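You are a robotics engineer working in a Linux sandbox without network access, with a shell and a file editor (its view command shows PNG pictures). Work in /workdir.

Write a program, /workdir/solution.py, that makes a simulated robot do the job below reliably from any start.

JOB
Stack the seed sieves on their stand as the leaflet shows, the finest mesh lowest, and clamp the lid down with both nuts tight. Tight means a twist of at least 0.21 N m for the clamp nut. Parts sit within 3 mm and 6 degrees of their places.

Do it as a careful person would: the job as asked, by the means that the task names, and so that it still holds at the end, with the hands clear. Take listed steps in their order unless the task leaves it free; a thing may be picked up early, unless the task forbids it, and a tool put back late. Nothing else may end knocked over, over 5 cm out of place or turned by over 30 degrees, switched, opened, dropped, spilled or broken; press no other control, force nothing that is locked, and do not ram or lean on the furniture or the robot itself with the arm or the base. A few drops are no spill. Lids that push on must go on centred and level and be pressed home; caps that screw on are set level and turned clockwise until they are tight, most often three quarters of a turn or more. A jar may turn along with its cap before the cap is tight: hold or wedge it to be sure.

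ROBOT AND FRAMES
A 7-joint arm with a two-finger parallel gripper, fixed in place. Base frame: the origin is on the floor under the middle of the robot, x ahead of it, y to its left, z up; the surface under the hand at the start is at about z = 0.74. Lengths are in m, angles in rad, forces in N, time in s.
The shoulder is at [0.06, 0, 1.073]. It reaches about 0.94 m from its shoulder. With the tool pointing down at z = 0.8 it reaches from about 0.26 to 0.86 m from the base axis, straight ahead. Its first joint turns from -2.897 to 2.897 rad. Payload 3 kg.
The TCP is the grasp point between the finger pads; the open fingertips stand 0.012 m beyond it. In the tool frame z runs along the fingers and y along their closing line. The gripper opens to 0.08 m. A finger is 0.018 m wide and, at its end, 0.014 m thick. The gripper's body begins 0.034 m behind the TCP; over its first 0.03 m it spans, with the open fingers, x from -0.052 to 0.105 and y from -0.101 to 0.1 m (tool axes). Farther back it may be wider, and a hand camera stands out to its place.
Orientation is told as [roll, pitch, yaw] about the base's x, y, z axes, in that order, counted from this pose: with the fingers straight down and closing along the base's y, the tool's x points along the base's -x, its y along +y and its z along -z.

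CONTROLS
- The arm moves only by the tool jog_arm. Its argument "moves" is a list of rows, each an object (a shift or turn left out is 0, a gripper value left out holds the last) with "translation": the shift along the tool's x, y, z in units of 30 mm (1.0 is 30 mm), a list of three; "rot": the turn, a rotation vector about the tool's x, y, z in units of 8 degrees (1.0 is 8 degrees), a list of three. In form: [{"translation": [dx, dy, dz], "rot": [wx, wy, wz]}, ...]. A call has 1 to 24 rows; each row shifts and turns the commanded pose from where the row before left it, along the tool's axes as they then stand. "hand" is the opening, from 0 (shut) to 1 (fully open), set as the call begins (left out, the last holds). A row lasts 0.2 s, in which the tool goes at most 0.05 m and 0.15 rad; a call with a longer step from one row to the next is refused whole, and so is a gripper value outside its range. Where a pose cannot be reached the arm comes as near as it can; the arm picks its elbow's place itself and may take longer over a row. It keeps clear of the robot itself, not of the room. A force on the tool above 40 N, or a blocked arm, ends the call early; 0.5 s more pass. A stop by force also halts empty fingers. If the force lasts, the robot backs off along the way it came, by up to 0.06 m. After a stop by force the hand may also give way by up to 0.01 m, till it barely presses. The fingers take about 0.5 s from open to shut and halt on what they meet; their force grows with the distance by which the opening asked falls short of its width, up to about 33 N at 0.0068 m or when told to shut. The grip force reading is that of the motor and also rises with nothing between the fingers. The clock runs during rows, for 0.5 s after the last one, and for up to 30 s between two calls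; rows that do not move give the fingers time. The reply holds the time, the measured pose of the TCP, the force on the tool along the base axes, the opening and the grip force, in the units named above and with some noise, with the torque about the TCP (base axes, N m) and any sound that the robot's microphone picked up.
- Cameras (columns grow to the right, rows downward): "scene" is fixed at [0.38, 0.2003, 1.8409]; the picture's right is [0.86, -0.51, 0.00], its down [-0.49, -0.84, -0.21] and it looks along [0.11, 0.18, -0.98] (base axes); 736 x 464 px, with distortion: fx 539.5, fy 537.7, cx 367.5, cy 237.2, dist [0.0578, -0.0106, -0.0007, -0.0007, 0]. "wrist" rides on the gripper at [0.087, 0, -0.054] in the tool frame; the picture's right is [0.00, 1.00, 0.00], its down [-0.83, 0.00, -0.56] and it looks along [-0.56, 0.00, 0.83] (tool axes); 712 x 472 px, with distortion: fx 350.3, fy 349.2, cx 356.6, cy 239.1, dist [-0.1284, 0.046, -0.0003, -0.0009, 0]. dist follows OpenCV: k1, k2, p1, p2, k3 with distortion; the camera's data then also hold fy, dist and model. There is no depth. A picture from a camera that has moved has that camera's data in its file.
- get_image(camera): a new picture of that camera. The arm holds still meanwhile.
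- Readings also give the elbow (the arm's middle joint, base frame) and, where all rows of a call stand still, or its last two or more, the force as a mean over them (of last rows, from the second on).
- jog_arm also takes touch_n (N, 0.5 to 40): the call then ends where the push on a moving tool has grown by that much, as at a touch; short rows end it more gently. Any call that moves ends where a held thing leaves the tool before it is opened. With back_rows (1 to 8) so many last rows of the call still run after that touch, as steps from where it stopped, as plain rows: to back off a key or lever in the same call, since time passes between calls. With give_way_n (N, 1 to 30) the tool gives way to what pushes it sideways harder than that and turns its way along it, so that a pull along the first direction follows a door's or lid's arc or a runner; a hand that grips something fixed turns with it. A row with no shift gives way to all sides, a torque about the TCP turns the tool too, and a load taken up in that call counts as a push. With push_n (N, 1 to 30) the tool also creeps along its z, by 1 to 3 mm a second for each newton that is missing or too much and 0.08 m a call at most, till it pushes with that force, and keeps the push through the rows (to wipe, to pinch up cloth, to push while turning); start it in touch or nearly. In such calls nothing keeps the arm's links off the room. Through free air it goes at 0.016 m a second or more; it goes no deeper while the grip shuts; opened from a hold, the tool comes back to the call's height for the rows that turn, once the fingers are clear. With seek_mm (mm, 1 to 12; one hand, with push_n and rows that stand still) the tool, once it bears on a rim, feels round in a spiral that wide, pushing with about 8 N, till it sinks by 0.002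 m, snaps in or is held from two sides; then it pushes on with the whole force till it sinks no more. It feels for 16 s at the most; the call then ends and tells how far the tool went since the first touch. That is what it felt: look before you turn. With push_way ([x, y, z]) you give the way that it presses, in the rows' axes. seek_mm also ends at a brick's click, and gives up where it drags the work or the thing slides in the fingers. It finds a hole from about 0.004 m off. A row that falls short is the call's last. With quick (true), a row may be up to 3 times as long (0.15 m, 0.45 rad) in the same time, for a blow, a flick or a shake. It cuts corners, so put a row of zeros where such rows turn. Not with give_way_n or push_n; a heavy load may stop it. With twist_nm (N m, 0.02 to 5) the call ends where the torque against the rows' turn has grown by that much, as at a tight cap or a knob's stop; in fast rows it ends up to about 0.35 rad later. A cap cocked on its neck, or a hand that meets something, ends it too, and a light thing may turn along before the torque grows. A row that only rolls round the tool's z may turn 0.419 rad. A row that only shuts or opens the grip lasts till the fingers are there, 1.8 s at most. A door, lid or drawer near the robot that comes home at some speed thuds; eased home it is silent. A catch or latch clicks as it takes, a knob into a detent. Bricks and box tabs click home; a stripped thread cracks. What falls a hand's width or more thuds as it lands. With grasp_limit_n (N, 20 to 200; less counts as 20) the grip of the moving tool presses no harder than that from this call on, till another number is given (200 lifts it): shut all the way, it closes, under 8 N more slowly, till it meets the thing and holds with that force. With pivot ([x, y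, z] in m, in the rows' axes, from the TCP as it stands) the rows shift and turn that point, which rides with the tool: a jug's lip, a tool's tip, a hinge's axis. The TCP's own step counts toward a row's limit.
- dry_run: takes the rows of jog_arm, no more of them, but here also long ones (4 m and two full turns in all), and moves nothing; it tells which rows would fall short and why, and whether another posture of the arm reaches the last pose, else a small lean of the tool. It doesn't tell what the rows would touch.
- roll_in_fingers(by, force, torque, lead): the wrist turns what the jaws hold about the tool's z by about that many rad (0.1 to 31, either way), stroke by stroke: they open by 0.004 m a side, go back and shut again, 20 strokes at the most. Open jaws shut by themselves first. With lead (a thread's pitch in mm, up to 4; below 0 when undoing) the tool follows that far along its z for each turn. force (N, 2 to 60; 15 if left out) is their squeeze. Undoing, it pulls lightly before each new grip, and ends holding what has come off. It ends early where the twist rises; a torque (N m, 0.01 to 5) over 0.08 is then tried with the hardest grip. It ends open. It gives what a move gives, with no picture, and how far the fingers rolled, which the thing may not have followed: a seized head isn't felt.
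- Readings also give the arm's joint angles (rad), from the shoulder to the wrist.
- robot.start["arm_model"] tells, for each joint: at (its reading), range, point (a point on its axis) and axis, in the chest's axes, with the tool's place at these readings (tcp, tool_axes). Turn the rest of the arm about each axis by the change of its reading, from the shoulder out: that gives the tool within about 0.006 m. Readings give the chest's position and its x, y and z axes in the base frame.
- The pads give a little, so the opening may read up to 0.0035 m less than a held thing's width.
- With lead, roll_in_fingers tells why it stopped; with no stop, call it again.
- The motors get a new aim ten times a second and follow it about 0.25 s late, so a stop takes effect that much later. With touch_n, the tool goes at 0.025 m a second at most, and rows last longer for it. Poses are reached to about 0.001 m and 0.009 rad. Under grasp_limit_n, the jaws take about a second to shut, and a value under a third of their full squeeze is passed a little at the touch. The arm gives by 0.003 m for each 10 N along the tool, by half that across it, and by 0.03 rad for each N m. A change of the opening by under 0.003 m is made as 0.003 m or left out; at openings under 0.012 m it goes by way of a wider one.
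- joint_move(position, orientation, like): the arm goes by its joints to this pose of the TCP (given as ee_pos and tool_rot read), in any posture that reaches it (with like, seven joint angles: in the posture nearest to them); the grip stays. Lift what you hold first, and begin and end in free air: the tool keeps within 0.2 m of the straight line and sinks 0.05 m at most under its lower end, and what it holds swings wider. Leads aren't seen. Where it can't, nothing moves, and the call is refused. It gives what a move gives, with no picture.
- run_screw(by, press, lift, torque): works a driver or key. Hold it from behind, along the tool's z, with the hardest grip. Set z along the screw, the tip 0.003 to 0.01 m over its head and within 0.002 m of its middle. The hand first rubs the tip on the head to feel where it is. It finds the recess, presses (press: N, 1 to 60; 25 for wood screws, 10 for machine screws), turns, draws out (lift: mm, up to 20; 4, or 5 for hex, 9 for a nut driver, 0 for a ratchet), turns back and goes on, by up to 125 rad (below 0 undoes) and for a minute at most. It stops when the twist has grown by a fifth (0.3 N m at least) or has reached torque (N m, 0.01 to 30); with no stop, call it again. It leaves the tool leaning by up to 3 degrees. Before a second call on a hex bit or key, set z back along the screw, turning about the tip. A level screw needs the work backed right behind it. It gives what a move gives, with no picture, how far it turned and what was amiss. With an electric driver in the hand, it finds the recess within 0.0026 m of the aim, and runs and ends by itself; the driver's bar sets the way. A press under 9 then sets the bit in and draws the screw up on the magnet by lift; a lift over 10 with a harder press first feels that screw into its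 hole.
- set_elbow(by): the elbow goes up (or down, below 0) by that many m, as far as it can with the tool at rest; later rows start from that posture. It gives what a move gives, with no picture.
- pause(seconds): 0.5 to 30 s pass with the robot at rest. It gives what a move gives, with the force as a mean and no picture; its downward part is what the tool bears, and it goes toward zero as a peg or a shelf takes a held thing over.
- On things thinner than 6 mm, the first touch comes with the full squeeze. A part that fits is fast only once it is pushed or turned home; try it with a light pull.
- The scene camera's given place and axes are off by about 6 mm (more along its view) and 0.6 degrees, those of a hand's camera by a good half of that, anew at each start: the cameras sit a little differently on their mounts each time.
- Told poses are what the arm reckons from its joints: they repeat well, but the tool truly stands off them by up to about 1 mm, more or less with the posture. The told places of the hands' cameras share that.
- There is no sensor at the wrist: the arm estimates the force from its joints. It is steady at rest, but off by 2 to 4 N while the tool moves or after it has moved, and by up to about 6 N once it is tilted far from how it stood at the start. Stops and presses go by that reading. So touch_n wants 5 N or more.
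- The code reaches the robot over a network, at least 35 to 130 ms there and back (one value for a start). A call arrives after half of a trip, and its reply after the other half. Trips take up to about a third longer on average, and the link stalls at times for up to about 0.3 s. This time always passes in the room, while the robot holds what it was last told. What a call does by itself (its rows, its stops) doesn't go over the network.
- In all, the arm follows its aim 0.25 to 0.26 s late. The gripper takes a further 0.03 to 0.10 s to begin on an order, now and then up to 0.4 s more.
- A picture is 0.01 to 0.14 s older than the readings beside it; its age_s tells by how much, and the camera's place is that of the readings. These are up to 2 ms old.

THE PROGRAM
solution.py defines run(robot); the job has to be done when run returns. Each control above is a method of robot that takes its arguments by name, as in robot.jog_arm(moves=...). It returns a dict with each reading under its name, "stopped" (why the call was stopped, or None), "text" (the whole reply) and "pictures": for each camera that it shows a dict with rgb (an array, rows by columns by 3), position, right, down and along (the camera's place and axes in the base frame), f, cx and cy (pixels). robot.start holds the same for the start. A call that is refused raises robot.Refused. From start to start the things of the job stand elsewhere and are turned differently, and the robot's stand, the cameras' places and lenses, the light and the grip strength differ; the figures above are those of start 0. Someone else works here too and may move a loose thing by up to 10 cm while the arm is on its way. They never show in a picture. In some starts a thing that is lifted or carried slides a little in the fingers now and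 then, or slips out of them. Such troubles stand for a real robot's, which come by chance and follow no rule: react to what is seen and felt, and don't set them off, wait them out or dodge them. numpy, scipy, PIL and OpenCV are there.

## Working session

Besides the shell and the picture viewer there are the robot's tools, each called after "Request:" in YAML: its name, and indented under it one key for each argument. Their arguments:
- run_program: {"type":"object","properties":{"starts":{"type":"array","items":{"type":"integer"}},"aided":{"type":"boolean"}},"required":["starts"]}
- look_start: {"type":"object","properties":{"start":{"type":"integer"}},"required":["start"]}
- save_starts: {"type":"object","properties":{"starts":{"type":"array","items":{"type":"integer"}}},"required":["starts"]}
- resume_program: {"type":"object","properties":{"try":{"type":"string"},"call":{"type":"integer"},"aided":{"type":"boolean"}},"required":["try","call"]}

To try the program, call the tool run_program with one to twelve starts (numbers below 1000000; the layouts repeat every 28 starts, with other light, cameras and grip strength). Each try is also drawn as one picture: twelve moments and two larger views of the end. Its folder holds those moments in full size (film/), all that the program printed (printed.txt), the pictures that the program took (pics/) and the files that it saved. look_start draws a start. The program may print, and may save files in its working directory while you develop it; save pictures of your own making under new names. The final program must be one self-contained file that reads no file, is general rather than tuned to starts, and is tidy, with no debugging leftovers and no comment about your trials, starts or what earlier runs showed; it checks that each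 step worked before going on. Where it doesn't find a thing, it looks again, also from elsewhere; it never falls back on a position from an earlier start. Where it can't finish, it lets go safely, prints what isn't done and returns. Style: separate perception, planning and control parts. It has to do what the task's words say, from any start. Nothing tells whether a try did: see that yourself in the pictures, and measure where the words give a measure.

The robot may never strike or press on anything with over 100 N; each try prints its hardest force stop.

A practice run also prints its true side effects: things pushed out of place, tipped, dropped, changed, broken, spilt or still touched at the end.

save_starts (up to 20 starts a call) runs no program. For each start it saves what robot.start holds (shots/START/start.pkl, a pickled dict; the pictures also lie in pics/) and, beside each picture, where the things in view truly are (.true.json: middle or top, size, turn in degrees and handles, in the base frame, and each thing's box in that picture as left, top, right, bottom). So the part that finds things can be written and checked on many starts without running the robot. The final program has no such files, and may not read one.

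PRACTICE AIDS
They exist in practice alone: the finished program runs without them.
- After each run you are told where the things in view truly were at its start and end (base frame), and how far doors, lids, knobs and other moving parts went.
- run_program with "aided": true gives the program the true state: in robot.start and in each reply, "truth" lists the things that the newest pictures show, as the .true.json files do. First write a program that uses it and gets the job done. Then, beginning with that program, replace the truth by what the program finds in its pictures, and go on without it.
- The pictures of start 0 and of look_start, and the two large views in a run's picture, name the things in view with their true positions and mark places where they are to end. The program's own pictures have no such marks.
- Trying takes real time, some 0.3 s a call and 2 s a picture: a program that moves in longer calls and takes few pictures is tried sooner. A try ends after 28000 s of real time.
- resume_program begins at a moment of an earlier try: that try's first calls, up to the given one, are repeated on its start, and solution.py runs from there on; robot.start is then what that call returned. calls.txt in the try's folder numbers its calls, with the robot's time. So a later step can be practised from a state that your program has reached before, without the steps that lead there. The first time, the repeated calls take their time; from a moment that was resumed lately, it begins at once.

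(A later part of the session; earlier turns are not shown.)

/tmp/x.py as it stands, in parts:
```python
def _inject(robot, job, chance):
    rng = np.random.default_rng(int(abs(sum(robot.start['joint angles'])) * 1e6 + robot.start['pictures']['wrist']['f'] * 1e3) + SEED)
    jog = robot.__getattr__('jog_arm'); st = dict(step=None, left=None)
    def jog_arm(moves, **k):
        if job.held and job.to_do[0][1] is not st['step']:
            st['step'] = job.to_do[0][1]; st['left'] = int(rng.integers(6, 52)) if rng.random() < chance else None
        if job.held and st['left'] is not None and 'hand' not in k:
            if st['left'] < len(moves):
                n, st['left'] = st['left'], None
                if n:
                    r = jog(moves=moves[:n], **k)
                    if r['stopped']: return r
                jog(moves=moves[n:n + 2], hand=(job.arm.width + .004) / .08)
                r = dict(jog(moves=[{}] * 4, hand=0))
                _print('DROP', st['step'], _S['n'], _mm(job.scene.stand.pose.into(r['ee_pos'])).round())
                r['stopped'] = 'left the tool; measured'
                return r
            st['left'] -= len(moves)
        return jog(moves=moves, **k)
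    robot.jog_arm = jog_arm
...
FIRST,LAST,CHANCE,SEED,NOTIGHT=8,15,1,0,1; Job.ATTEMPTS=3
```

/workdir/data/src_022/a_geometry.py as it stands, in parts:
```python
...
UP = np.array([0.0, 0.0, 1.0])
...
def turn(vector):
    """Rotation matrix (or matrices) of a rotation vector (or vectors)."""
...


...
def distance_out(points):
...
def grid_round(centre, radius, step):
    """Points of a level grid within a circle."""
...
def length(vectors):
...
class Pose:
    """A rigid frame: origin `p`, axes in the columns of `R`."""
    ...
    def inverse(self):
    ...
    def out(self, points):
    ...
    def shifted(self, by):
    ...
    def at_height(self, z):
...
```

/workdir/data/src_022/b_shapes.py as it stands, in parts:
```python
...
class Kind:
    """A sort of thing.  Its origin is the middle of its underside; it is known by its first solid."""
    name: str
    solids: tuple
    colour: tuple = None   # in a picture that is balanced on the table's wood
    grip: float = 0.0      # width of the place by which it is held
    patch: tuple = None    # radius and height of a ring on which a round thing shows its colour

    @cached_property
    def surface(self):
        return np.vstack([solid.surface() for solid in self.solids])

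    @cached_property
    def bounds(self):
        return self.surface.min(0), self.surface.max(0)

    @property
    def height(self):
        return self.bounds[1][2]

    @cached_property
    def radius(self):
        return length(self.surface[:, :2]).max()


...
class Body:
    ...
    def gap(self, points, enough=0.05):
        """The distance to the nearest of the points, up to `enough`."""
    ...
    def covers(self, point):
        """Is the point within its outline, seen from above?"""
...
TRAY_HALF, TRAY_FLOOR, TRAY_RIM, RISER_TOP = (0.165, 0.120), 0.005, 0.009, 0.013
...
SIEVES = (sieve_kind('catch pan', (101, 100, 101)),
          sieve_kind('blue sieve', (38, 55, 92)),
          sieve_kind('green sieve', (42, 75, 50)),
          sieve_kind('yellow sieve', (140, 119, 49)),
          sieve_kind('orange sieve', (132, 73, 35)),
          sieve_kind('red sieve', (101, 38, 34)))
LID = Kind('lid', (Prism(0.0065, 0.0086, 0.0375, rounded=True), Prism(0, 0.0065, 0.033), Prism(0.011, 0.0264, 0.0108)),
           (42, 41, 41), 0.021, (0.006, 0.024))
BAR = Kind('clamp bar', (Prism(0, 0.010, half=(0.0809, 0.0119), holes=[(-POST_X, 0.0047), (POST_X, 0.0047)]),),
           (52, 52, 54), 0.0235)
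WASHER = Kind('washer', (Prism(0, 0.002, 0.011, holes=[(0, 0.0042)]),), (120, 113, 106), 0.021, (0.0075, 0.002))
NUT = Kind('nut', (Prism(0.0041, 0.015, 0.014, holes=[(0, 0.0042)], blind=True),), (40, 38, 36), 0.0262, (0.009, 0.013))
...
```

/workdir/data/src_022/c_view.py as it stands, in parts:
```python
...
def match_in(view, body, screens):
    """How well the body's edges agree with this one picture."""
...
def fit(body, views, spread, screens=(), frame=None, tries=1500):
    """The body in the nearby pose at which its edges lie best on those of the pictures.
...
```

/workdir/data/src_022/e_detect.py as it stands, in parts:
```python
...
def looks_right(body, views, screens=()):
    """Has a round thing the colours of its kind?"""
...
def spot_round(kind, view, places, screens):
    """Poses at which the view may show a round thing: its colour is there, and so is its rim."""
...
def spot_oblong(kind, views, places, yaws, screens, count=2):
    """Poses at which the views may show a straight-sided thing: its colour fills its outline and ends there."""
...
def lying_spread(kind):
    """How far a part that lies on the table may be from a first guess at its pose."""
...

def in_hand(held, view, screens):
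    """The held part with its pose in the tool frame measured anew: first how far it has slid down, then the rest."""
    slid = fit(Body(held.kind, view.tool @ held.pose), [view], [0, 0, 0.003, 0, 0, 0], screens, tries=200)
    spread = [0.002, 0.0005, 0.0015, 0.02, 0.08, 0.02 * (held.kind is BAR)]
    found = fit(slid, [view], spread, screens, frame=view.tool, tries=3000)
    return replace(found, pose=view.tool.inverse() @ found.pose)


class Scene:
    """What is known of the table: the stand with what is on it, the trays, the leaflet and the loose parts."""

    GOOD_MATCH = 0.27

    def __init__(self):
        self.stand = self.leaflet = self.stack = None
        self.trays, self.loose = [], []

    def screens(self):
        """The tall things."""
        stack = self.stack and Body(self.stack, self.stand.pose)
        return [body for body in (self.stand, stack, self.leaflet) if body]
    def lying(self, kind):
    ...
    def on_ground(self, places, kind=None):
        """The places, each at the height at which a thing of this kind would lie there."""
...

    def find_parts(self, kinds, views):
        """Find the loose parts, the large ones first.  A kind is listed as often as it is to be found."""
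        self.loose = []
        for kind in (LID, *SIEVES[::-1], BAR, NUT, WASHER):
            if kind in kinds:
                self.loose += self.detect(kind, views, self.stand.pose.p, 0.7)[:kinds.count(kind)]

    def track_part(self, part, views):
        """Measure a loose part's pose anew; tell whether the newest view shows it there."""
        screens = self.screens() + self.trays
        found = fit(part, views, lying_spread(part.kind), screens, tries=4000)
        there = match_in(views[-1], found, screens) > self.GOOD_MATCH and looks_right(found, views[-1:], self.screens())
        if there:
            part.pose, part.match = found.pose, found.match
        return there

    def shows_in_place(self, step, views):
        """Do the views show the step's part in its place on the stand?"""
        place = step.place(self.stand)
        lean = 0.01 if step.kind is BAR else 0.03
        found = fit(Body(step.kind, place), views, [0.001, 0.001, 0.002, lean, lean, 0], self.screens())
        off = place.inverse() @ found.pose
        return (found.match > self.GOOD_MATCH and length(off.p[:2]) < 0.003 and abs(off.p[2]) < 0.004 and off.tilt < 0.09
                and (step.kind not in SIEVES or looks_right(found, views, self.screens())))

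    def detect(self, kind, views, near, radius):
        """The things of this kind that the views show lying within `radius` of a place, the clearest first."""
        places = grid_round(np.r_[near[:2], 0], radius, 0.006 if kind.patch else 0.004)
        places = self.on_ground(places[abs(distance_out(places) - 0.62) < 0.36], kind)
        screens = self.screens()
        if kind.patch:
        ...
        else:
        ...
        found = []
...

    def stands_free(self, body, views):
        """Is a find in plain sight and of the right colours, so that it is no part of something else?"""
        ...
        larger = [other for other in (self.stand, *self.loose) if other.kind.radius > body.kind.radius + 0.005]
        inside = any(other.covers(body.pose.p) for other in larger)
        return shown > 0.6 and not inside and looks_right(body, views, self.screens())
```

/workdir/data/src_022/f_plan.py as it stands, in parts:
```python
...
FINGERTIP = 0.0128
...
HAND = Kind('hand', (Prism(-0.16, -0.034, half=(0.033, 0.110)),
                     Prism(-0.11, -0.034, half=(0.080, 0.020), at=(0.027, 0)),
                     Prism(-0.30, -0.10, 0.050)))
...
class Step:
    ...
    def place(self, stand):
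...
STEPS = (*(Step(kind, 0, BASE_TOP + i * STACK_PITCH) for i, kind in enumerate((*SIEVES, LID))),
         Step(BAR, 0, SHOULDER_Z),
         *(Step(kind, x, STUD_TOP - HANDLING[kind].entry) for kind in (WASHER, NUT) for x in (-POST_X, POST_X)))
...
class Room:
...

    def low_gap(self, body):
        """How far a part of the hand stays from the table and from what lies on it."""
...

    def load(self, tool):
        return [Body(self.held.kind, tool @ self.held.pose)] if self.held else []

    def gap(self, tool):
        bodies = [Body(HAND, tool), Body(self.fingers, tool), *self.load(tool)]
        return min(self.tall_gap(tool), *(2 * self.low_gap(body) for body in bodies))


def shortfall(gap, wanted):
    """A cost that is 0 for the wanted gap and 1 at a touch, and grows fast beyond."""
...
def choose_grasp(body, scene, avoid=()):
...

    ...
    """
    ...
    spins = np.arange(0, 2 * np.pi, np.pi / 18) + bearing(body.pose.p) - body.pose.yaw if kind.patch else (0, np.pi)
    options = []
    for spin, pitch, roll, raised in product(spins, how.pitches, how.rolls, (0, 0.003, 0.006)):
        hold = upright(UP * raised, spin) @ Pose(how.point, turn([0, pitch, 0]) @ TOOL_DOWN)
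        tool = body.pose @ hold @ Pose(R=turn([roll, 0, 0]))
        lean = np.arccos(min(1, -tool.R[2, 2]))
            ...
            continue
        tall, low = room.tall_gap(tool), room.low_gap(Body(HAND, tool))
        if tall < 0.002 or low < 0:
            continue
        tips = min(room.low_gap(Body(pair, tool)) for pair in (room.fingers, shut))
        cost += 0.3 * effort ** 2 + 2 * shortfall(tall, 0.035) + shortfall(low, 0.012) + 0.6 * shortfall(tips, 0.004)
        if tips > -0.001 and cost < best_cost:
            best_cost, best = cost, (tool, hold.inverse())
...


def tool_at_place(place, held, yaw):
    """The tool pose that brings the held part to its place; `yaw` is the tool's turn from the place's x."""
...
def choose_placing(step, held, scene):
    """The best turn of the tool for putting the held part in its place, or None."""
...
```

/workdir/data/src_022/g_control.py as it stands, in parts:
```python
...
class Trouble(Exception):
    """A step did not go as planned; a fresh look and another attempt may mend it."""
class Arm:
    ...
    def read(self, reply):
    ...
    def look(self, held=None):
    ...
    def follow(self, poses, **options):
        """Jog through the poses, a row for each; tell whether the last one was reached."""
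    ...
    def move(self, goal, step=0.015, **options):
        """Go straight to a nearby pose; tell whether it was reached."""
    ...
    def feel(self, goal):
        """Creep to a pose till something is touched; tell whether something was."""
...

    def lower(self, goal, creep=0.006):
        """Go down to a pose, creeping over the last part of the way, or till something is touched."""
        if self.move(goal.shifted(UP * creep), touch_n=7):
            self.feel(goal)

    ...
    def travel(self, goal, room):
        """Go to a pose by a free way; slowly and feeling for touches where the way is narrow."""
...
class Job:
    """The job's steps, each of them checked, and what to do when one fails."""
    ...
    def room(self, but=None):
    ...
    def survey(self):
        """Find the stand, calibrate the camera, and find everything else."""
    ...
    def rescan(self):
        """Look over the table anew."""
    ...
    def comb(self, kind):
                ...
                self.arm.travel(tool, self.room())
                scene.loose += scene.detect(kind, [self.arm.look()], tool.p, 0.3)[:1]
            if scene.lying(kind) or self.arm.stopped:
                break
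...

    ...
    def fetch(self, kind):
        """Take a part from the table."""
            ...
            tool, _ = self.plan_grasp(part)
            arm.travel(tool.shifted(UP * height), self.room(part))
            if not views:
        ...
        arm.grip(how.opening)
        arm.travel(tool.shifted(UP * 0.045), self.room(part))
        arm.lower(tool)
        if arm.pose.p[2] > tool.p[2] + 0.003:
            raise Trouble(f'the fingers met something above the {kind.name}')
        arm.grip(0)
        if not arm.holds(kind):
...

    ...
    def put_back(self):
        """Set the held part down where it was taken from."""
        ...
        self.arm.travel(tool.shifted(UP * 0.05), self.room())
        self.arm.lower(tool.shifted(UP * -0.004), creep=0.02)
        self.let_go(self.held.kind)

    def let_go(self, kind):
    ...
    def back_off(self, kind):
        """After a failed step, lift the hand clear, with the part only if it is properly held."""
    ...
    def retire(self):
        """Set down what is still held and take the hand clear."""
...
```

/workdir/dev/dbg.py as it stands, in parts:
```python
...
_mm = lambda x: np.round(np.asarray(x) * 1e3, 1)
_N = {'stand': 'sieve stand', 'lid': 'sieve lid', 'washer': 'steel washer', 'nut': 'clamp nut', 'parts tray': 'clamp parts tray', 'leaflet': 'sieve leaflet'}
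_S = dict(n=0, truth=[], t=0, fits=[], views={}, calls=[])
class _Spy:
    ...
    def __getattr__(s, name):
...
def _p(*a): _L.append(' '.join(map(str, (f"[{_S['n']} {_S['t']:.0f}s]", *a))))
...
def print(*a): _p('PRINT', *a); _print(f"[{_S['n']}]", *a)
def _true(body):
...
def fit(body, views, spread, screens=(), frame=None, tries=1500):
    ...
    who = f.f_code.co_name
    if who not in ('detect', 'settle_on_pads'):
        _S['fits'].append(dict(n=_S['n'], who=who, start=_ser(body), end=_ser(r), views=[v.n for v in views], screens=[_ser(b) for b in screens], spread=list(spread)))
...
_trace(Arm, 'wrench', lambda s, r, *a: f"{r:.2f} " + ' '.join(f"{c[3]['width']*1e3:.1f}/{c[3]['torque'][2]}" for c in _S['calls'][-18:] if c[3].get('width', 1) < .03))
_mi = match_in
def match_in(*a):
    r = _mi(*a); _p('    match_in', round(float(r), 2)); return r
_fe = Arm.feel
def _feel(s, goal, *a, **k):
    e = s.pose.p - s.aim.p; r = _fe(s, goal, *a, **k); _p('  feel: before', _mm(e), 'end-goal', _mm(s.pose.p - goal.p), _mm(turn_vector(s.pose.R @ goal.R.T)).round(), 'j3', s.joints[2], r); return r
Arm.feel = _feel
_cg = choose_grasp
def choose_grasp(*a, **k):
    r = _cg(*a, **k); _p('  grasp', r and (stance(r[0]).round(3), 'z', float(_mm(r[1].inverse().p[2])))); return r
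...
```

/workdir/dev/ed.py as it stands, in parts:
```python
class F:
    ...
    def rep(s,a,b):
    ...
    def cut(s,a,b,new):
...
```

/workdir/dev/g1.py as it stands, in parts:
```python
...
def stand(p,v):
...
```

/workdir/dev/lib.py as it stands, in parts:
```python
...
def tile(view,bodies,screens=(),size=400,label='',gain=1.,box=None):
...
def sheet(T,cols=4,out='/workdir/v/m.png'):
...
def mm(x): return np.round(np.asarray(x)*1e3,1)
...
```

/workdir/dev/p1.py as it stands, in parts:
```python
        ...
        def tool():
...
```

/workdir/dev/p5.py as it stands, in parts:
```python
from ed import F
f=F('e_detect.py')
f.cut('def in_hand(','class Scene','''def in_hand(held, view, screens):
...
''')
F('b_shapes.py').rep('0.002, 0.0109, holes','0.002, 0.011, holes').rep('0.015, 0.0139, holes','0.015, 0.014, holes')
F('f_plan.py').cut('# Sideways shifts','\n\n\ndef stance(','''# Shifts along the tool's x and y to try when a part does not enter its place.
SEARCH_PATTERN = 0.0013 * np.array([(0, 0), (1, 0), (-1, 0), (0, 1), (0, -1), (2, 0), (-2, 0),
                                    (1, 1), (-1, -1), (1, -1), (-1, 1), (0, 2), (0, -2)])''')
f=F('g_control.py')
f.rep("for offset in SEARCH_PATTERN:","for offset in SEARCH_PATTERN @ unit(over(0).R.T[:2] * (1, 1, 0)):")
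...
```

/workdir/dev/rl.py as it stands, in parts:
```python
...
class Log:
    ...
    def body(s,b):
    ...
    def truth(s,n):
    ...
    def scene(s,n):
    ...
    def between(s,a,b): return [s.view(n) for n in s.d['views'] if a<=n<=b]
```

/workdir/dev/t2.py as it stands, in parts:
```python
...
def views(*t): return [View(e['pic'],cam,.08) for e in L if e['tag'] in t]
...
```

```bash
cd /workdir; grep -H "held thing left\|has left the fingers" runs/0[01]*/log.txt runs/02[01]*/log.txt runs/0[01]*/printed.txt | grep -v "PRINT\|TROUBLE" | cut -c1-220; echo; grep -B12 -A1 "held thing left" runs/021_start38/log.txt | head -16 | cut -c1-190; echo; sed -n '/Attempt 1/,/Attempt 2/p' runs/023_start39/log.txt | cut -c1-330;  sed -n '/Attempt 1/,/Attempt 2/p' runs/023_start37/log.txt | cut -c1-420
```

```text
runs/021_start38/log.txt:[85 173s] jog_arm [367.7 285.6 823.6] w 0.0 F [0.5, 1.0, -0.5] stopped in row 17: the held thing left the tool; the commanded pose is now the measured one
runs/014_start8/printed.txt:[356 687s] jog_arm [827.6 -20.7 842.1] w 0.0 F [-1.4, -0.3, 1.4] stopped in row 4: the held thing left the tool; the commanded pose is now the measured one
runs/014_start8/printed.txt:<run_path>.Trouble: the arm was stopped on its way (stopped in row 4: the held thing left the tool; the commanded pose is now the measured one)

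[68 144s]   grasp (array([ 1.279,  0.51 ,  0.761,  1.759,  0.03 , -0.024]), 'z', 24.0)
[74 154s]   f29 track_part blue sieve m0.68 d[ 0.9 -0.9  1.8] r[-34. -26.   0.] ERR [-0.3  0.6 -0.4] tilt 0|0
[74 154s]     match_in 0.68
[74 154s]   grasp (array([ 1.279,  0.51 ,  0.764,  1.758, -0.005,  0.001]), 'z', 24.0)
[76 156s]   f30 track_part blue sieve m0.65 d[-0.1 -0.   0.5] r[-0. -3. -0.] ERR [-0.4  0.6  0.2] tilt 0|0
[76 156s]     match_in 0.63
[76 156s]   grasp (array([ 1.279,  0.51 ,  0.764,  1.757, -0.008, -0.   ]), 'z', 24.0)
[80 163s]   feel: before [0.2 0.3 0.5] end-goal [-0.1  0.1  0.8] [ 4.  3. -3.] j3 0.009 False
[81 165s] jog_arm [206.7 488.3 764.9] w 3.0 F [1.4, -0.4, 0.4] 
[83 167s]   f31 in_hand blue sieve m0.41 d[ 0.   0.  -0.5] r[0. 0. 0.] ERR [-0.4  0.1  0. ] tilt 1|0
[83 167s]   f32 in_hand blue sieve m0.66 d[-0.4  0.3 -0.3] r[ 8. -9.  0.] ERR [-0.7 -0.3  0.3] tilt 0|0
[83 167s] INSTALL the blue sieve
[85 173s] jog_arm [367.7 285.6 823.6] w 0.0 F [0.5, 1.0, -0.5] stopped in row 17: the held thing left the tool; the commanded pose is now the measured one
[85 173s] TROUBLE the arm was stopped on its way (stopped in row 17: the held thing left the tool; the commanded pose is now the measured one)
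[85 173s] PRINT Attempt 1 to place the blue sieve: the arm was stopped on its way (stopped in row 17: the held thing left the tool; the commanded pose is now the measured one).
[88 178s] RESCAN

[28 73s] PRINT Attempt 1 to place the left washer: the arm was stopped on its way (left the tool; measured).
[31 77s] RESCAN
[42 94s]   f14 find_stand stand m0.48 d[ 4.  -0.6 -1. ] r[  0.   0. -20.] ERR [-0.   0.4 -1. ] tilt 0|0
[42 94s]   f17 find_stand stand m0.48 d[-0.   0.1 -0.5] r[0. 0. 8.] ERR [-0.   0.4 -0.7] tilt 0|0
[42 94s]   find_parts lid 0.66 [663. -31. 744.]; red  0.60 [550. 450. 742.]; oran 0.61 [662. 555. 743.]; yell 0.63 [524. 353. 745.]; gree 0.58 [661. 449. 742.]; blue 0.64 [353. 470. 738.]; catc 0.48 [660. 344. 744.]; clam 0.57 [ 530. -157.  753.]; nut 0.62 [ 739. -166.  740.]; nut 0.56 [ 714. -288.  740.]; wash 0.62 [715.  73. 7
[42 94s] FETCH washer
[42 94s]   grasp None
[42 94s] TROUBLE the washer lies where the hand cannot take it
[42 94s] PRINT Attempt 2 to place the left washer: the washer lies where the hand cannot take it.
[29 77s] PRINT Attempt 1 to place the left washer: the arm was stopped on its way (left the tool; measured).
[32 81s] RESCAN
[42 96s]   f14 find_stand stand m0.51 d[ 1.  -3.8 -0.7] r[ 0.  0. 21.] ERR [-0.   0.2 -0.7] tilt 0|0
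[42 96s]   f17 find_stand stand m0.51 d[-0.  -0.  -0.8] r[0. 0. 3.] ERR [-0.   0.2 -0.7] tilt 0|0
[42 96s]   find_parts lid 0.67 [645. 308. 744.]; red  0.57 [226. 595. 743.]; oran 0.62 [262. 762. 743.]; yell 0.67 [313. 529. 745.]; gree 0.57 [330. 680. 743.]; blue 0.62 [177. 691. 743.]; catc 0.44 [398. 599. 744.]; clam 0.55 [662. 128. 753.]; nut 0.69 [717. 277. 744.]; nut 0.60 [849. 198. 744.]; wash 0.64 [578. 370. 739.]; wash 0.34 [726. 177. 752.]
[42 96s] FETCH washer
[42 96s]   grasp None
[42 96s] TROUBLE the washer lies where the hand cannot take it
[42 96s] PRINT Attempt 2 to place the left washer: the washer lies where the hand cannot take it.
```

```bash
cd /workdir/dev; cat > t14.py <<'E'
from rl import *
def fit_fallen(body, views, screens):
    pivot = Pose(body.middle)
    guesses = [pivot @ Pose(R=turn(lean)) @ pivot.inverse() @ body.pose for lean in grid_round(0, 0.45, 0.2)]
    R=[fit(Body(body.kind, g), views, [0.005,0.005,0.006,0.1,0.1,0], screens, tries=3000) for g in guesses]
    print('   ',sorted([round(b.match,2) for b in R])[::-1][:10])
    return max(R, key=lambda b: b.match)
T=[]
for run,kind,a,b in (('021_37',SIEVES[2],180,200),('021_38',SIEVES[4],264,282),('021_39',SIEVES[0],29,43)):
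    L=Log(run); V=L.between(a,b)[:3]; sc=L.scene(b); print(run,[v.n for v in V],[(mm(t.middle),t.tilt) for v in V for t in L.truth(v.n) if t.kind is kind][:1])
    places=grid_round(np.r_[sc.stand.pose.p[:2],0],0.7,0.006); places=sc.on_ground(places[abs(distance_out(places)-.62)<.36],kind)
    t=time.time(); C=[]
    for dz in (0,.01,.02,.03):
        for v in V:
            for p in spot_round(kind,v,places+UP*dz,sc.screens()[1:]):
                B=Body(kind,p)
                if sc.stands_free(B,[v]): C.append((np.mean([match_in(w,B,sc.screens()) for w in V]),match_in(v,B,sc.screens()),B))
    C.sort(key=lambda c:-c[0]); print(len(C),time.time()-t)
    for c in C[:3]:
        t=time.time(); r=fit_fallen(c[2],V,sc.screens()); print(' ',round(c[0],2),round(c[1],2),mm(c[2].middle),'->',mm(r.middle),round(np.degrees(r.pose.tilt)),round(r.match,2),round(time.time()-t))
        if c is C[0]: T+=[tile(v,[r],sc.screens(),size=300,gain=1.3) for v in V]
sheet(T,3)
E
python3 t14.py
```

```text
021_37 [188, 190, 193] [(array([284., 563., 790.]), 0)]
8 0.7901782989501953
    [0.51, 0.51, 0.51, 0.51, 0.51, 0.51, 0.5, 0.5, 0.49, 0.49]
  0.28 0.47 [285.  562.7 790. ] -> [282.3 563.4 788. ] 2 0.51 4
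    [0.51, 0.51, 0.51, 0.51, 0.51, 0.5, 0.5, 0.5, 0.5, 0.49]
  0.27 0.48 [282.  561.2 790. ] -> [282.2 563.6 787.7] 3 0.51 4
    [0.51, 0.51, 0.51, 0.51, 0.49, 0.49, 0.49, 0.49, 0.49, 0.49]
  0.21 0.49 [283.5 571.7 780. ] -> [282.2 563.7 787.5] 3 0.51 4
021_38 [271, 274, 277] [(array([307., 557., 772.]), 36)]
44 1.8091673851013184
    [0.66, 0.66, 0.66, 0.66, 0.64, 0.38, 0.38, 0.35, 0.34, 0.34]
  0.17 0.25 [307.3 555.2 765. ] -> [307.6 557.3 770.9] 36 0.66 4
    [0.66, 0.66, 0.66, 0.66, 0.38, 0.34, 0.34, 0.32, 0.32, 0.31]
  0.15 0.21 [308.8 556.7 755. ] -> [307.5 557.3 770.8] 36 0.66 4
    [0.66, 0.66, 0.66, 0.64, 0.63, 0.48, 0.35, 0.35, 0.34, 0.32]
  0.15 0.31 [307.3 547.7 765. ] -> [307.6 557.3 770.8] 36 0.66 4
021_39 [37, 39, 42] [(array([614., 231., 766.]), 163)]
47 2.430206060409546
    [0.36, 0.36, 0.36, 0.35, 0.34, 0.34, 0.34, 0.34, 0.34, 0.33]
  0.23 0.45 [619.5 233.9 775. ] -> [618.9 235.1 776. ] 2 0.36 4
    [0.58, 0.58, 0.58, 0.58, 0.58, 0.58, 0.57, 0.54, 0.5, 0.44]
  0.19 0.38 [661.5 431.9 770. ] -> [661.7 449.4 756.3] 2 0.58 3
    [0.36, 0.35, 0.35, 0.35, 0.35, 0.35, 0.35, 0.34, 0.34, 0.34]
  0.17 0.4 [621.  232.4 765. ] -> [612.7 231.2 761.4] 14 0.36 4
```

View /workdir/v/m.png

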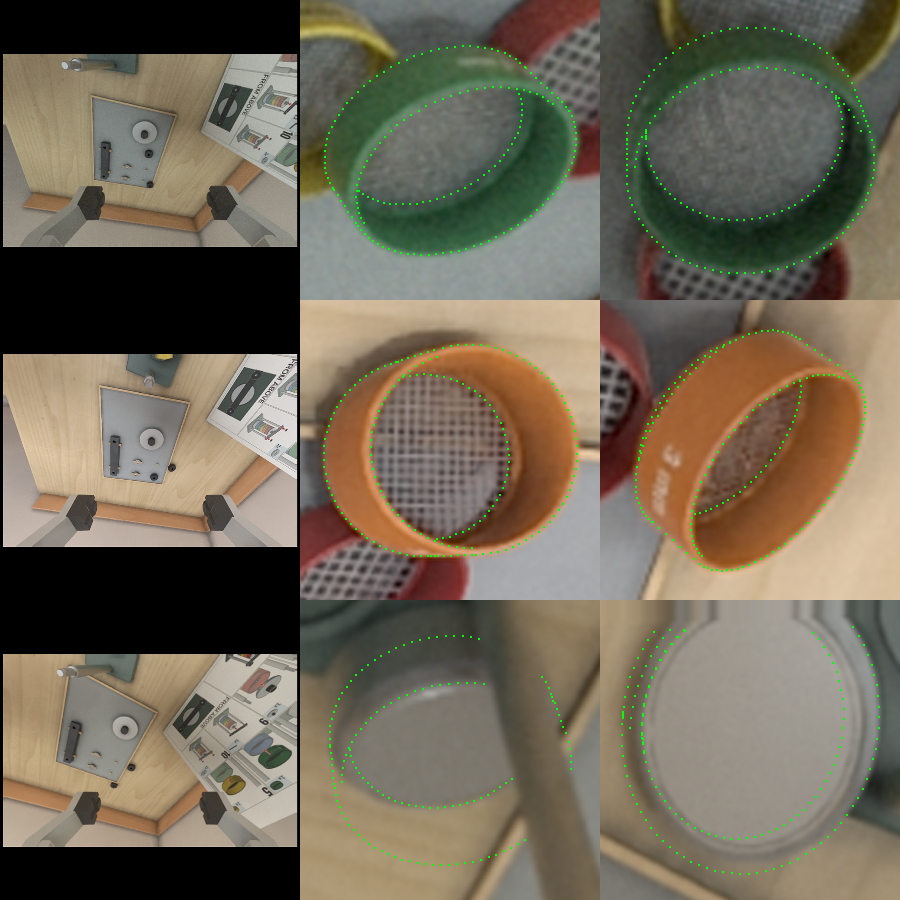

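```bash
cd /workdir/dev; python3 st.py 020 2>&1 | cut -c1-170 | head -40; python3 - <<'E'
from ed import F
f=F('e_detect.py')
f.rep('''def in_hand(held, view, screens):''','''def fit_fallen(body, views, screens):
    """Like `fit`, for a part that may lean on something or lie on top of it."""
    pivot, spread = Pose(body.middle), [0.005, 0.005, 0.006, 0.1, 0.1, lying_spread(body.kind)[5]]
    guesses = [pivot @ Pose(R=turn(lean)) @ pivot.inverse() @ body.pose for lean in grid_round(0, 0.45, 0.2)]
    return clearest_first(fit(Body(body.kind, guess), views, spread, screens, tries=3000) for guess in guesses)[0]


def clearest_first(bodies):
    """The bodies in the order of their match, without those that overlap a better one."""
    kept = []
    for body in sorted(bodies, key=lambda body: -body.match):
        if all(length(body.pose.p - better.pose.p) > 1.5 * body.kind.solids[0].half[1] for better in kept):
            kept.append(body)
    return kept


def in_hand(held, view, screens):''')
f.rep("    GOOD_MATCH = 0.27\n","    GOOD_MATCH, SURE_MATCH = 0.27, 0.42\n")
f.rep("        self.trays, self.loose = [], []\n","        self.trays, self.loose = [], []\n        self.refuted = []   # parts that a closer look did not show where they were thought to be\n")
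f.cut("    def find_parts(","    def shows_in_place(",'''    def find_parts(self, kinds, views):
        """Find the loose parts, the large ones first.  A kind is listed as often as it is to be found."""
        self.loose = []
        for kind in (LID, *SIEVES[::-1], BAR, NUT, WASHER):
            if kind in kinds:
                found = [body for body in self.detect(kind, views, self.stand.pose.p, 0.7)
                         if all(length(body.pose.p - other.pose.p) > 0.005 for other in self.refuted)]
                if not found and kind not in (NUT, WASHER):
                    found = self.detect_fallen(kind, views, self.stand.pose.p, 0.7)
                self.loose += found[:kinds.count(kind)]

    def track_part(self, part, views):
        """Measure a loose part's pose anew; tell whether the newest view shows it there."""
        screens = self.screens() + self.trays
        found = fit(part, views, lying_spread(part.kind), screens, tries=4000)
        if found.match < self.SURE_MATCH:
            fallen = fit_fallen(part, views, screens)
            found = fallen if fallen.match > max(self.SURE_MATCH, found.match + 0.1) else found
        there = match_in(views[-1], found, screens) > self.GOOD_MATCH and looks_right(found, views[-1:], self.screens())
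        if there:
            part.pose, part.match = found.pose, found.match
        else:
            self.refuted.append(part)
        return there

''')
f.cut("    def detect(self","    def stands_free(",'''    def spot(self, kind, views, near, radius, raised=0.0):
        """Rough guesses at things of this kind within `radius` of a place, so far above the ground."""
        places = grid_round(np.r_[near[:2], 0], radius, 0.006 if kind.patch else 0.004)
        places = self.on_ground(places[abs(distance_out(places) - 0.62) < 0.36], kind) + UP * raised
        if kind.patch:
            poses = [pose for view in views for pose in spot_round(kind, view, places, self.screens()[1:])]
        else:
            poses = map(facing_robot, spot_oblong(kind, views, places, np.arange(0, np.pi, 0.06), self.screens()))
        return [Body(kind, pose) for pose in poses if self.stands_free(Body(kind, pose), views)]

    def detect(self, kind, views, near, radius):
        """The things of this kind that the views show lying level on the ground, the clearest first."""
        found = []
        for guess in self.spot(kind, views, near, radius):
            if all(length(guess.pose.p - body.pose.p) > 0.003 for body in found):
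                body = fit(guess, views, lying_spread(kind), self.screens(), tries=4000 if kind is NUT else 1500)
                if body.match > self.GOOD_MATCH and self.stands_free(body, views):
                    found.append(body)
        return clearest_first(found)

    def detect_fallen(self, kind, views, near, radius):
        """Like `detect`, for things that lean on others or lie on top of them."""
        guesses = [replace(guess, match=sum(match_in(view, guess, self.screens()) for view in views))
                   for raised in (0, 0.01, 0.02, 0.03) for guess in self.spot(kind, views, near, radius, raised)]
        found = [fit_fallen(guess, views, self.screens()) for guess in clearest_first(guesses)[:4]]
        return clearest_first(body for body in found if body.match > self.SURE_MATCH and self.stands_free(body, views))

''')
f.rep('''        inside = any(other.covers(body.pose.p) for other in larger)
''','''        inside = any(other.covers(body.pose.p) for other in larger)
''')
f=F('f_plan.py')
f.cut("    def low_gap(","    def load(",'''    def low_gaps(self, body):
        """How far a part of the hand stays from the ground, and how far from what lies on it."""
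        surface = body.surface
        surface = surface[surface[:, 2] < surface[:, 2].min() + TRAY_FLOOR]
        height = (surface - self.scene.on_ground(surface))[:, 2].min()
        return height, height if height > 0.08 else body.gap(self.low)

''')
f.rep("*(2 * self.low_gap(body) for body in bodies))","*(2 * min(self.low_gaps(body)) for body in bodies))")
f.rep("room.low_gap(Body(HAND, tool))","min(room.low_gaps(Body(HAND, tool)))")
f.rep('''        tips = min(room.low_gap(Body(pair, tool)) for pair in (room.fingers, shut))
        cost += 0.3 * effort ** 2 + 2 * shortfall(tall, 0.035) + shortfall(low, 0.012) + 0.6 * shortfall(tips, 0.004)
        if tips > -0.001 and cost < best_cost:''','''        tips = np.min([room.low_gaps(Body(pair, tool)) for pair in (room.fingers, shut)], 0)
        cost += 0.3 * effort ** 2 + 2 * shortfall(tall, 0.035) + shortfall(low, 0.012)
        cost += sum(0.6 * shortfall(gap, 0.004) for gap in tips)
        if tips.min() > -0.001 and cost < best_cost:''')
f.rep('''    options = []
    for spin, pitch''','''    resting, options = body.pose.at_height(max(body.pose.p[2], scene.on_ground(body.pose.p)[0, 2])), []
    for spin, pitch''')
f.rep("tool = body.pose @ hold @","tool = resting @ hold @")
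f=F('g_control.py')
f.rep('''    def lower(self, goal, creep=0.006):
        """Go down to a pose, creeping over the last part of the way, or till something is touched."""
        if self.move(goal.shifted(UP * creep), touch_n=7):''','''    def lower(self, goal, creep=0.006 * UP):
        """Go down to a pose, creeping over the last part of the way, or till something is touched."""
        if self.move(goal.shifted(creep), touch_n=7):''')
f.rep("creep=0.02)","creep=0.02 * UP)")
f.rep('''                scene.loose += scene.detect(kind, [self.arm.look()], tool.p, 0.3)[:1]
''','''                search = kind, [self.arm.look()], tool.p, 0.3
                scene.loose += (scene.detect(*search) or scene.detect_fallen(*search))[:1]
''')
f.rep("arm.travel(tool.shifted(UP * height), self.room(part))","arm.travel(tool.shifted(part.axis * height), self.room(part))")
f.rep('''        arm.travel(tool.shifted(UP * 0.045), self.room(part))
        arm.lower(tool)
        if arm.pose.p[2] > tool.p[2] + 0.003:
            raise Trouble(f'the fingers met something above the {kind.name}')
''','''        arm.travel(tool.shifted(part.axis * 0.045), self.room(part))
        arm.lower(tool, creep=0.006 * part.axis)
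        if arm.pose.p[2] > tool.p[2] + 0.003:
            raise Trouble(f'the fingers met something above the {kind.name}')
        if hold.p[2] - kind.height > FINGERTIP - 0.003:   # so flat a part needs the fingertips right on the ground
            arm.feel(tool.shifted(UP * -0.005))
''')
F('b_shapes.py').rep('''    @property
    def middle(self):
        return self.pose.out(UP * self.kind.height / 2)
''','''    @property
    def axis(self):
        return self.pose.R[:, 2]

    @property
    def middle(self):
        return self.pose.out(UP * self.kind.height / 2)
''')
E
cat > drop2.py <<'E'
# repeated drop and pick-up of the same parts, never installed
def _truth_of(kind):
    T = _S['truth']; T = T['things'] if isinstance(T, dict) else T
    return [(_mm(x['centre']).round().astype(int).tolist(), x['tilt']) for x in T if x['name'] == _N.get(kind.name, kind.name)]
def experiment(robot):
    job = Job(robot)
    rng = np.random.default_rng(int(abs(sum(robot.start['joint angles'])) * 1e6 + robot.start['pictures']['wrist']['f'] * 1e3) + SEED)
    jog = robot.__getattr__('jog_arm'); st = dict(left=None)
    def jog_arm(moves, **k):
        if job.held and st['left'] is not None and 'hand' not in k:
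            if st['left'] < len(moves):
                n, st['left'] = st['left'], None
                if n:
                    r = jog(moves=moves[:n], **k)
                    if r['stopped']: return r
                jog(moves=moves[n:n + 2], hand=(job.arm.width + .004) / .08)
                r = dict(jog(moves=[{}] * 4, hand=0)); st['z'] = round((r['ee_pos'][2] - .765) * 100)
                r['stopped'] = 'left the tool; measured'
                return r
            st['left'] -= len(moves)
        return jog(moves=moves, **k)
    robot.jog_arm = jog_arm
    job.survey()
    for i in WHICH:
        step = STEPS[i]; out = []; st['z'] = '-'
        for trial in range(REPS + 1):
            job.grasps = []; notes = []; n0 = _S['n']; seen = []
            for attempt in range(3):
                try:
                    if attempt or trial:
                        job.back_off(step.kind)
                        if job.held: job.put_back()
                        job.rescan()
                    if step.kind in (NUT, WASHER) and trial and job.last_seen is not None:
                        job.scene.loose = [b for b in job.scene.loose if b.kind is not step.kind or all(length((b.pose.p - o)[:2]) > .012 for o in others)]
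                    job.fetch(step.kind); break
                except job.troubles as e: notes.append(str(e).replace(step.kind.name, '')[-32:])
            else:
                out.append(f"h{st['z']} FAIL@{n0}-{_S['n']} {notes}"); job.back_off(step.kind)
                if job.held: job.let_go(step.kind)
                break
            if not trial: others = [b.pose.p for b in job.scene.lying(step.kind)]
            if trial or notes: out.append(f"h{st['z']} ok" + (f"@{n0} {notes}" if notes else ''))
            if trial == REPS: job.put_back(); break
            st['left'] = int(rng.integers(0, 26))
            try:
                yaw = choose_placing(step, job.held, job.scene)
                if yaw is None: out.append('NOPLACING')
                else: job.arm.travel(tool_at_place(step.place(job.scene.stand), job.held, yaw).shifted(UP * .04 - .09 * job.scene.stand.pose.R[:, 1]), job.room())
                job.arm.travel(job.grasps[-1].shifted(UP * .06), job.room())
                st['left'] = 0; job.arm.follow([job.arm.aim] * 3)
            except job.troubles: pass
        job.last_seen = None
        print(step, ' | '.join(out))
    job.to_do = []; job.retire()
E
cat > ../mk2.sh <<'E'
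#!/bin/bash
cd /workdir; (cat dev/drop2.py; echo "WHICH,REPS,SEED=$1,$2,${3:-0}") > /tmp/x.py; ./mk.sh /tmp/x.py
E
chmod +x ../mk2.sh; sed -i "s/if who not in ('detect', 'settle_on_pads'):/if who not in ('detect', 'settle_on_pads', 'fit_fallen'):/" dbg.py
python3 - <<'E'
s=open('/workdir/dev/dbg.py').read()
s=s.replace("_mi = match_in\ndef match_in(*a):\n    r = _mi(*a); _p('    match_in', round(float(r), 2)); return r\n","""_mi = match_in
def match_in(*a):
    r = _mi(*a)
    if _sys._getframe(1).f_code.co_name == 'track_part': _p('    match_in', round(float(r), 2))
    return r
_ff = fit_fallen
def fit_fallen(*a):
    r = _ff(*a); _p('    fit_fallen', r.kind.name, round(r.match, 2), _mm(r.middle), _true(r)); return r
""")
open('/workdir/dev/dbg.py','w').write(s)
E
cd ..; ./mk2.sh "(8,10,7,6)" 4
```

```text
020_29 {'left washer[254': 2} ['COMB washer[270']  cpu 78 pics 91
020_30 {'left washer[259': 5} ['slide catch pan -1.7', 'slide clamp bar -2.4', 'slide nut -2.8']  cpu 77 pics 93
020_31 {'catch pan[26': 3, 'left washer[261': 7, 'right washer[307': 3, 'right nut[409': 5} []  cpu 78 pics 103
020_32 {} []  cpu 89 pics 94
020_33 {'left nut[314': 3} []  cpu 71 pics 91
020_34 {} []  cpu 73 pics 89
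find_surroundinleaflet    n   6 m 0.75(020_32:f7)/0.78 exy 1.9/2.6(020_31:f7) ez -0.5/-0.5/-0.5
find_surroundinparts tray n   6 m 0.43(020_32:f9)/0.45 exy 1.1/1.8(020_31:f9) ez 0.5/0.5/0.5
find_surroundinsieve tray n   6 m 0.47(020_31:f8)/0.48 exy 1.0/1.3(020_31:f8) ez 0.5/0.5/0.5
in_hand1       clamp bar  n  18 m 0.48(020_29:f89)/0.58 exy 0.5/1.0(020_29:f89) ez -1.1/0.2/0.9
in_hand1       lid        n  18 m 0.40(020_32:f84)/0.47 exy 0.5/1.0(020_31:f82) ez -0.8/-0.3/0.5
in_hand1       nut        n  42 m 0.40(020_30:f147)/0.68 exy 0.6/1.7(020_30:f147) ez -1.8/0.8/1.4
in_hand1       sieve      n 110 m 0.30(020_32:f40)/0.54 exy 0.6/1.7(020_32:f75) ez -1.3/0.1/1.4
in_hand1       washer     n  49 m 0.40(020_29:f99)/0.51 exy 1.1/2.3(020_31:f105) ez -0.6/0.8/2.2
in_hand2       clamp bar  n  18 m 0.56(020_29:f90)/0.60 exy 0.5/1.0(020_30:f92) ez -0.9/0.2/0.7
in_hand2       lid        n  18 m 0.47(020_32:f87)/0.51 exy 0.7/1.2(020_32:f90) ez -0.2/0.1/0.9
in_hand2       nut        n  42 m 0.51(020_30:f146)/0.70 exy 0.6/1.4(020_34:f140) ez -0.3/0.7/1.4
in_hand2       sieve      n 110 m 0.51(020_31:f41)/0.60 exy 0.6/1.8(020_32:f76) ez -0.9/0.0/0.8
in_hand2       washer     n  49 m 0.40(020_29:f100)/0.54 exy 0.5/1.3(020_29:f115) ez -0.3/0.5/1.4
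refit_stand    stand      n 192 m 0.39(020_29:f30)/0.51 exy 0.5/1.7(020_31:f75) ez -0.9/-0.2/1.9
shows_in_place clamp bar  n   6 m 0.59(020_30:f96)/0.62 exy 0.8/1.7(020_31:f100) ez 0.0/0.6/0.9 dxy 1.1 dz 0.8/1.1 r 13
shows_in_place lid        n   6 m 0.66(020_30:f86)/0.67 exy 0.3/0.8(020_30:f86) ez -0.3/0.4/0.8 dxy 1.0 dz -0.2/0.7 r 18
shows_in_place nut        n  30 m 0.38(020_30:f160)/0.46 exy 0.9/1.8(020_29:f152) ez 0.3/1.4/2.2 dxy 1.5 dz -0.7/3.0 r 48
shows_in_place sieve      n  36 m 0.49(020_31:f46)/0.55 exy 0.6/1.4(020_31:f35) ez -0.8/-0.2/0.4 dxy 1.4 dz -1.4/0.3 r 18
shows_in_place washer     n  12 m 0.48(020_29:f120)/0.52 exy 0.9/1.4(020_29:f120) ez 1.3/2.0/2.6 dxy 1.4 dz 1.8/2.8 r 22
track_part     clamp bar  n  12 m 0.46(020_29:f88)/0.53 exy 0.6/1.3(020_32:f93) ez -0.2/0.1/0.3
track_part     lid        n  12 m 0.74(020_29:f77)/0.78 exy 0.7/1.3(020_31:f80) ez -1.4/-0.2/0.6
track_part     nut        n  24 m 0.40(020_29:f138)/0.58 exy 0.5/1.9(020_34:f135) ez 0.4/1.3/2.5
track_part     sieve      n  74 m 0.26(020_32:f33)/0.60 exy 0.6/1.3(020_33:f10) ez -3.5/-0.2/0.5
track_part     washer     n  24 m 0.69(020_30:f98)/0.74 exy 0.5/0.9(020_30:f98) ez -0.2/0.5/1.7
1742 solution.py
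```

Request:
run_program:
  starts: [35,39]
  aided: true

```text
start 35: the program ran to its end; ended at 869 s after 363 calls; force stops 0; side effects: sv nut0 on the floor; picture: runs/024_start35/film.png
truly, at the start (base frame, m): sieve stand middle [0.547, 0.142, 0.846], turned -81.0 degrees; catch pan middle [0.591, 0.329, 0.76], turned -77.0 degrees; blue sieve middle [0.438, 0.51, 0.76], turned -77.0 degrees; green sieve middle [0.568, 0.432, 0.76], turned -77.0 degrees; yellow sieve middle [0.484, 0.305, 0.76], turned -77.0 degrees; orange sieve middle [0.535, 0.55, 0.76], turned 5.0 degrees; red sieve middle [0.262, 0.433, 0.755], turned -105.0 degrees; sieve lid middle [0.577, -0.008, 0.758], turned 30.0 degrees; clamp bar middle [0.59, -0.177, 0.758], turned -76.0 degrees; steel washer middle [0.67, -0.167, 0.754], turned -76.0 degrees; steel washer middle [0.685, -0.225, 0.754], turned -76.0 degrees; clamp nut middle [0.693, 0.003, 0.752], turned -55.0 degrees; clamp nut middle [0.804, -0.162, 0.747], turned 144.0 degrees
truly, at the end (base frame, m): sieve stand middle [0.547, 0.142, 0.846], turned -81.0 degrees; catch pan middle [0.591, 0.329, 0.76], turned -77.0 degrees; blue sieve middle [0.438, 0.51, 0.76], turned -77.0 degrees; green sieve middle [0.568, 0.432, 0.76], turned -77.0 degrees; yellow sieve middle [0.484, 0.305, 0.76], turned -77.0 degrees; orange sieve middle [0.535, 0.55, 0.76], turned 5.0 degrees; red sieve middle [0.262, 0.433, 0.755], turned -105.0 degrees; sieve lid middle [0.486, -0.011, 0.753], turned 177.0 degrees; clamp bar middle [0.464, 0.113, 0.745], turned -83.0 degrees; steel washer middle [0.67, -0.167, 0.754], turned -76.0 degrees; steel washer middle [0.553, -0.181, 0.749], turned -65.0 degrees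; clamp nut middle [0.804, -0.162, 0.747], turned 144.0 degrees; sieve tray middle [0.514, 0.42, 0.744], turned -77.0 degrees
[70] the left washer h18 FAIL@27-67 ['es where the hand cannot take it', 'es where the hand cannot take it', 'es where the hand cannot take it']
[160] the left nut h24 FAIL@87-157 ['the  is no longer where it was', 'the  is no longer where it was', 'e, as far along as the tool got)']
[222] the clamp bar h21 FAIL@179-219 ['es where the hand cannot take it', 'es where the hand cannot take it', 'es where the hand cannot take it']
[362] the lid h20 FAIL@239-359 ['es where the hand cannot take it', 'the  is no longer where it was', 'the  is no longer where it was']

start 39: the program ran to its end; ended at 1074 s after 524 calls; force stops 0; side effects: sv bar was dropped, not set down; sv lid was dropped, not set down; picture: runs/024_start39/film.png
truly, at the start (base frame, m): sieve stand middle [0.568, 0.161, 0.846], turned -84.0 degrees; catch pan middle [0.661, 0.343, 0.76], turned -90.0 degrees; blue sieve middle [0.355, 0.469, 0.755], turned 59.0 degrees; green sieve middle [0.662, 0.448, 0.76], turned -90.0 degrees; yellow sieve middle [0.526, 0.352, 0.76], turned 178.0 degrees; orange sieve middle [0.663, 0.553, 0.76], turned -90.0 degrees; red sieve middle [0.552, 0.449, 0.76], turned -90.0 degrees; sieve lid middle [0.663, -0.032, 0.758], turned 135.0 degrees; clamp bar middle [0.529, -0.158, 0.758], turned -91.0 degrees; steel washer middle [0.609, -0.169, 0.754], turned -91.0 degrees; steel washer middle [0.609, -0.229, 0.754], turned -91.0 degrees; clamp nut middle [0.739, -0.169, 0.747], turned -79.0 degrees; clamp nut middle [0.713, -0.289, 0.747], turned 10.0 degrees; clamp parts tray middle [0.605, -0.109, 0.746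], turned -91.0 degrees
truly, at the end (base frame, m): sieve stand middle [0.568, 0.161, 0.846], turned -84.0 degrees; catch pan middle [0.661, 0.343, 0.76], turned -90.0 degrees; blue sieve middle [0.355, 0.469, 0.755], turned 59.0 degrees; green sieve middle [0.662, 0.448, 0.76], turned -90.0 degrees; yellow sieve middle [0.526, 0.352, 0.76], turned 178.0 degrees; orange sieve middle [0.663, 0.553, 0.76], turned -90.0 degrees; red sieve middle [0.552, 0.449, 0.76], turned -90.0 degrees; sieve lid middle [0.303, 0.14, 0.754], turned 165.0 degrees; clamp bar middle [0.559, 0.042, 0.753], turned -20.0 degrees; steel washer middle [0.609, -0.169, 0.754], turned -91.0 degrees; steel washer middle [0.46, 0.122, 0.741], turned -107.0 degrees; clamp nut middle [0.542, 0.018, 0.752], turned -104.0 degrees; clamp nut middle [0.713, -0.289, 0.747], turned 10.0 degrees
[187] the left washer h22 ok | h22 ok | h5 ok | h5 ok@125 ['the fingers did not shut on the ']
[334] the left nut h23 ok | h20 ok | h20 ok | h24 ok
[393] the clamp bar h21 FAIL@351-390 ['es where the hand cannot take it', 'es where the hand cannot take it', 'es where the hand cannot take it']
[522] the lid h18 ok | h24 ok | h20 FAIL@470-519 ['there is no free way for the arm', 'there is no free way for the arm', 'there is no free way for the arm']
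```

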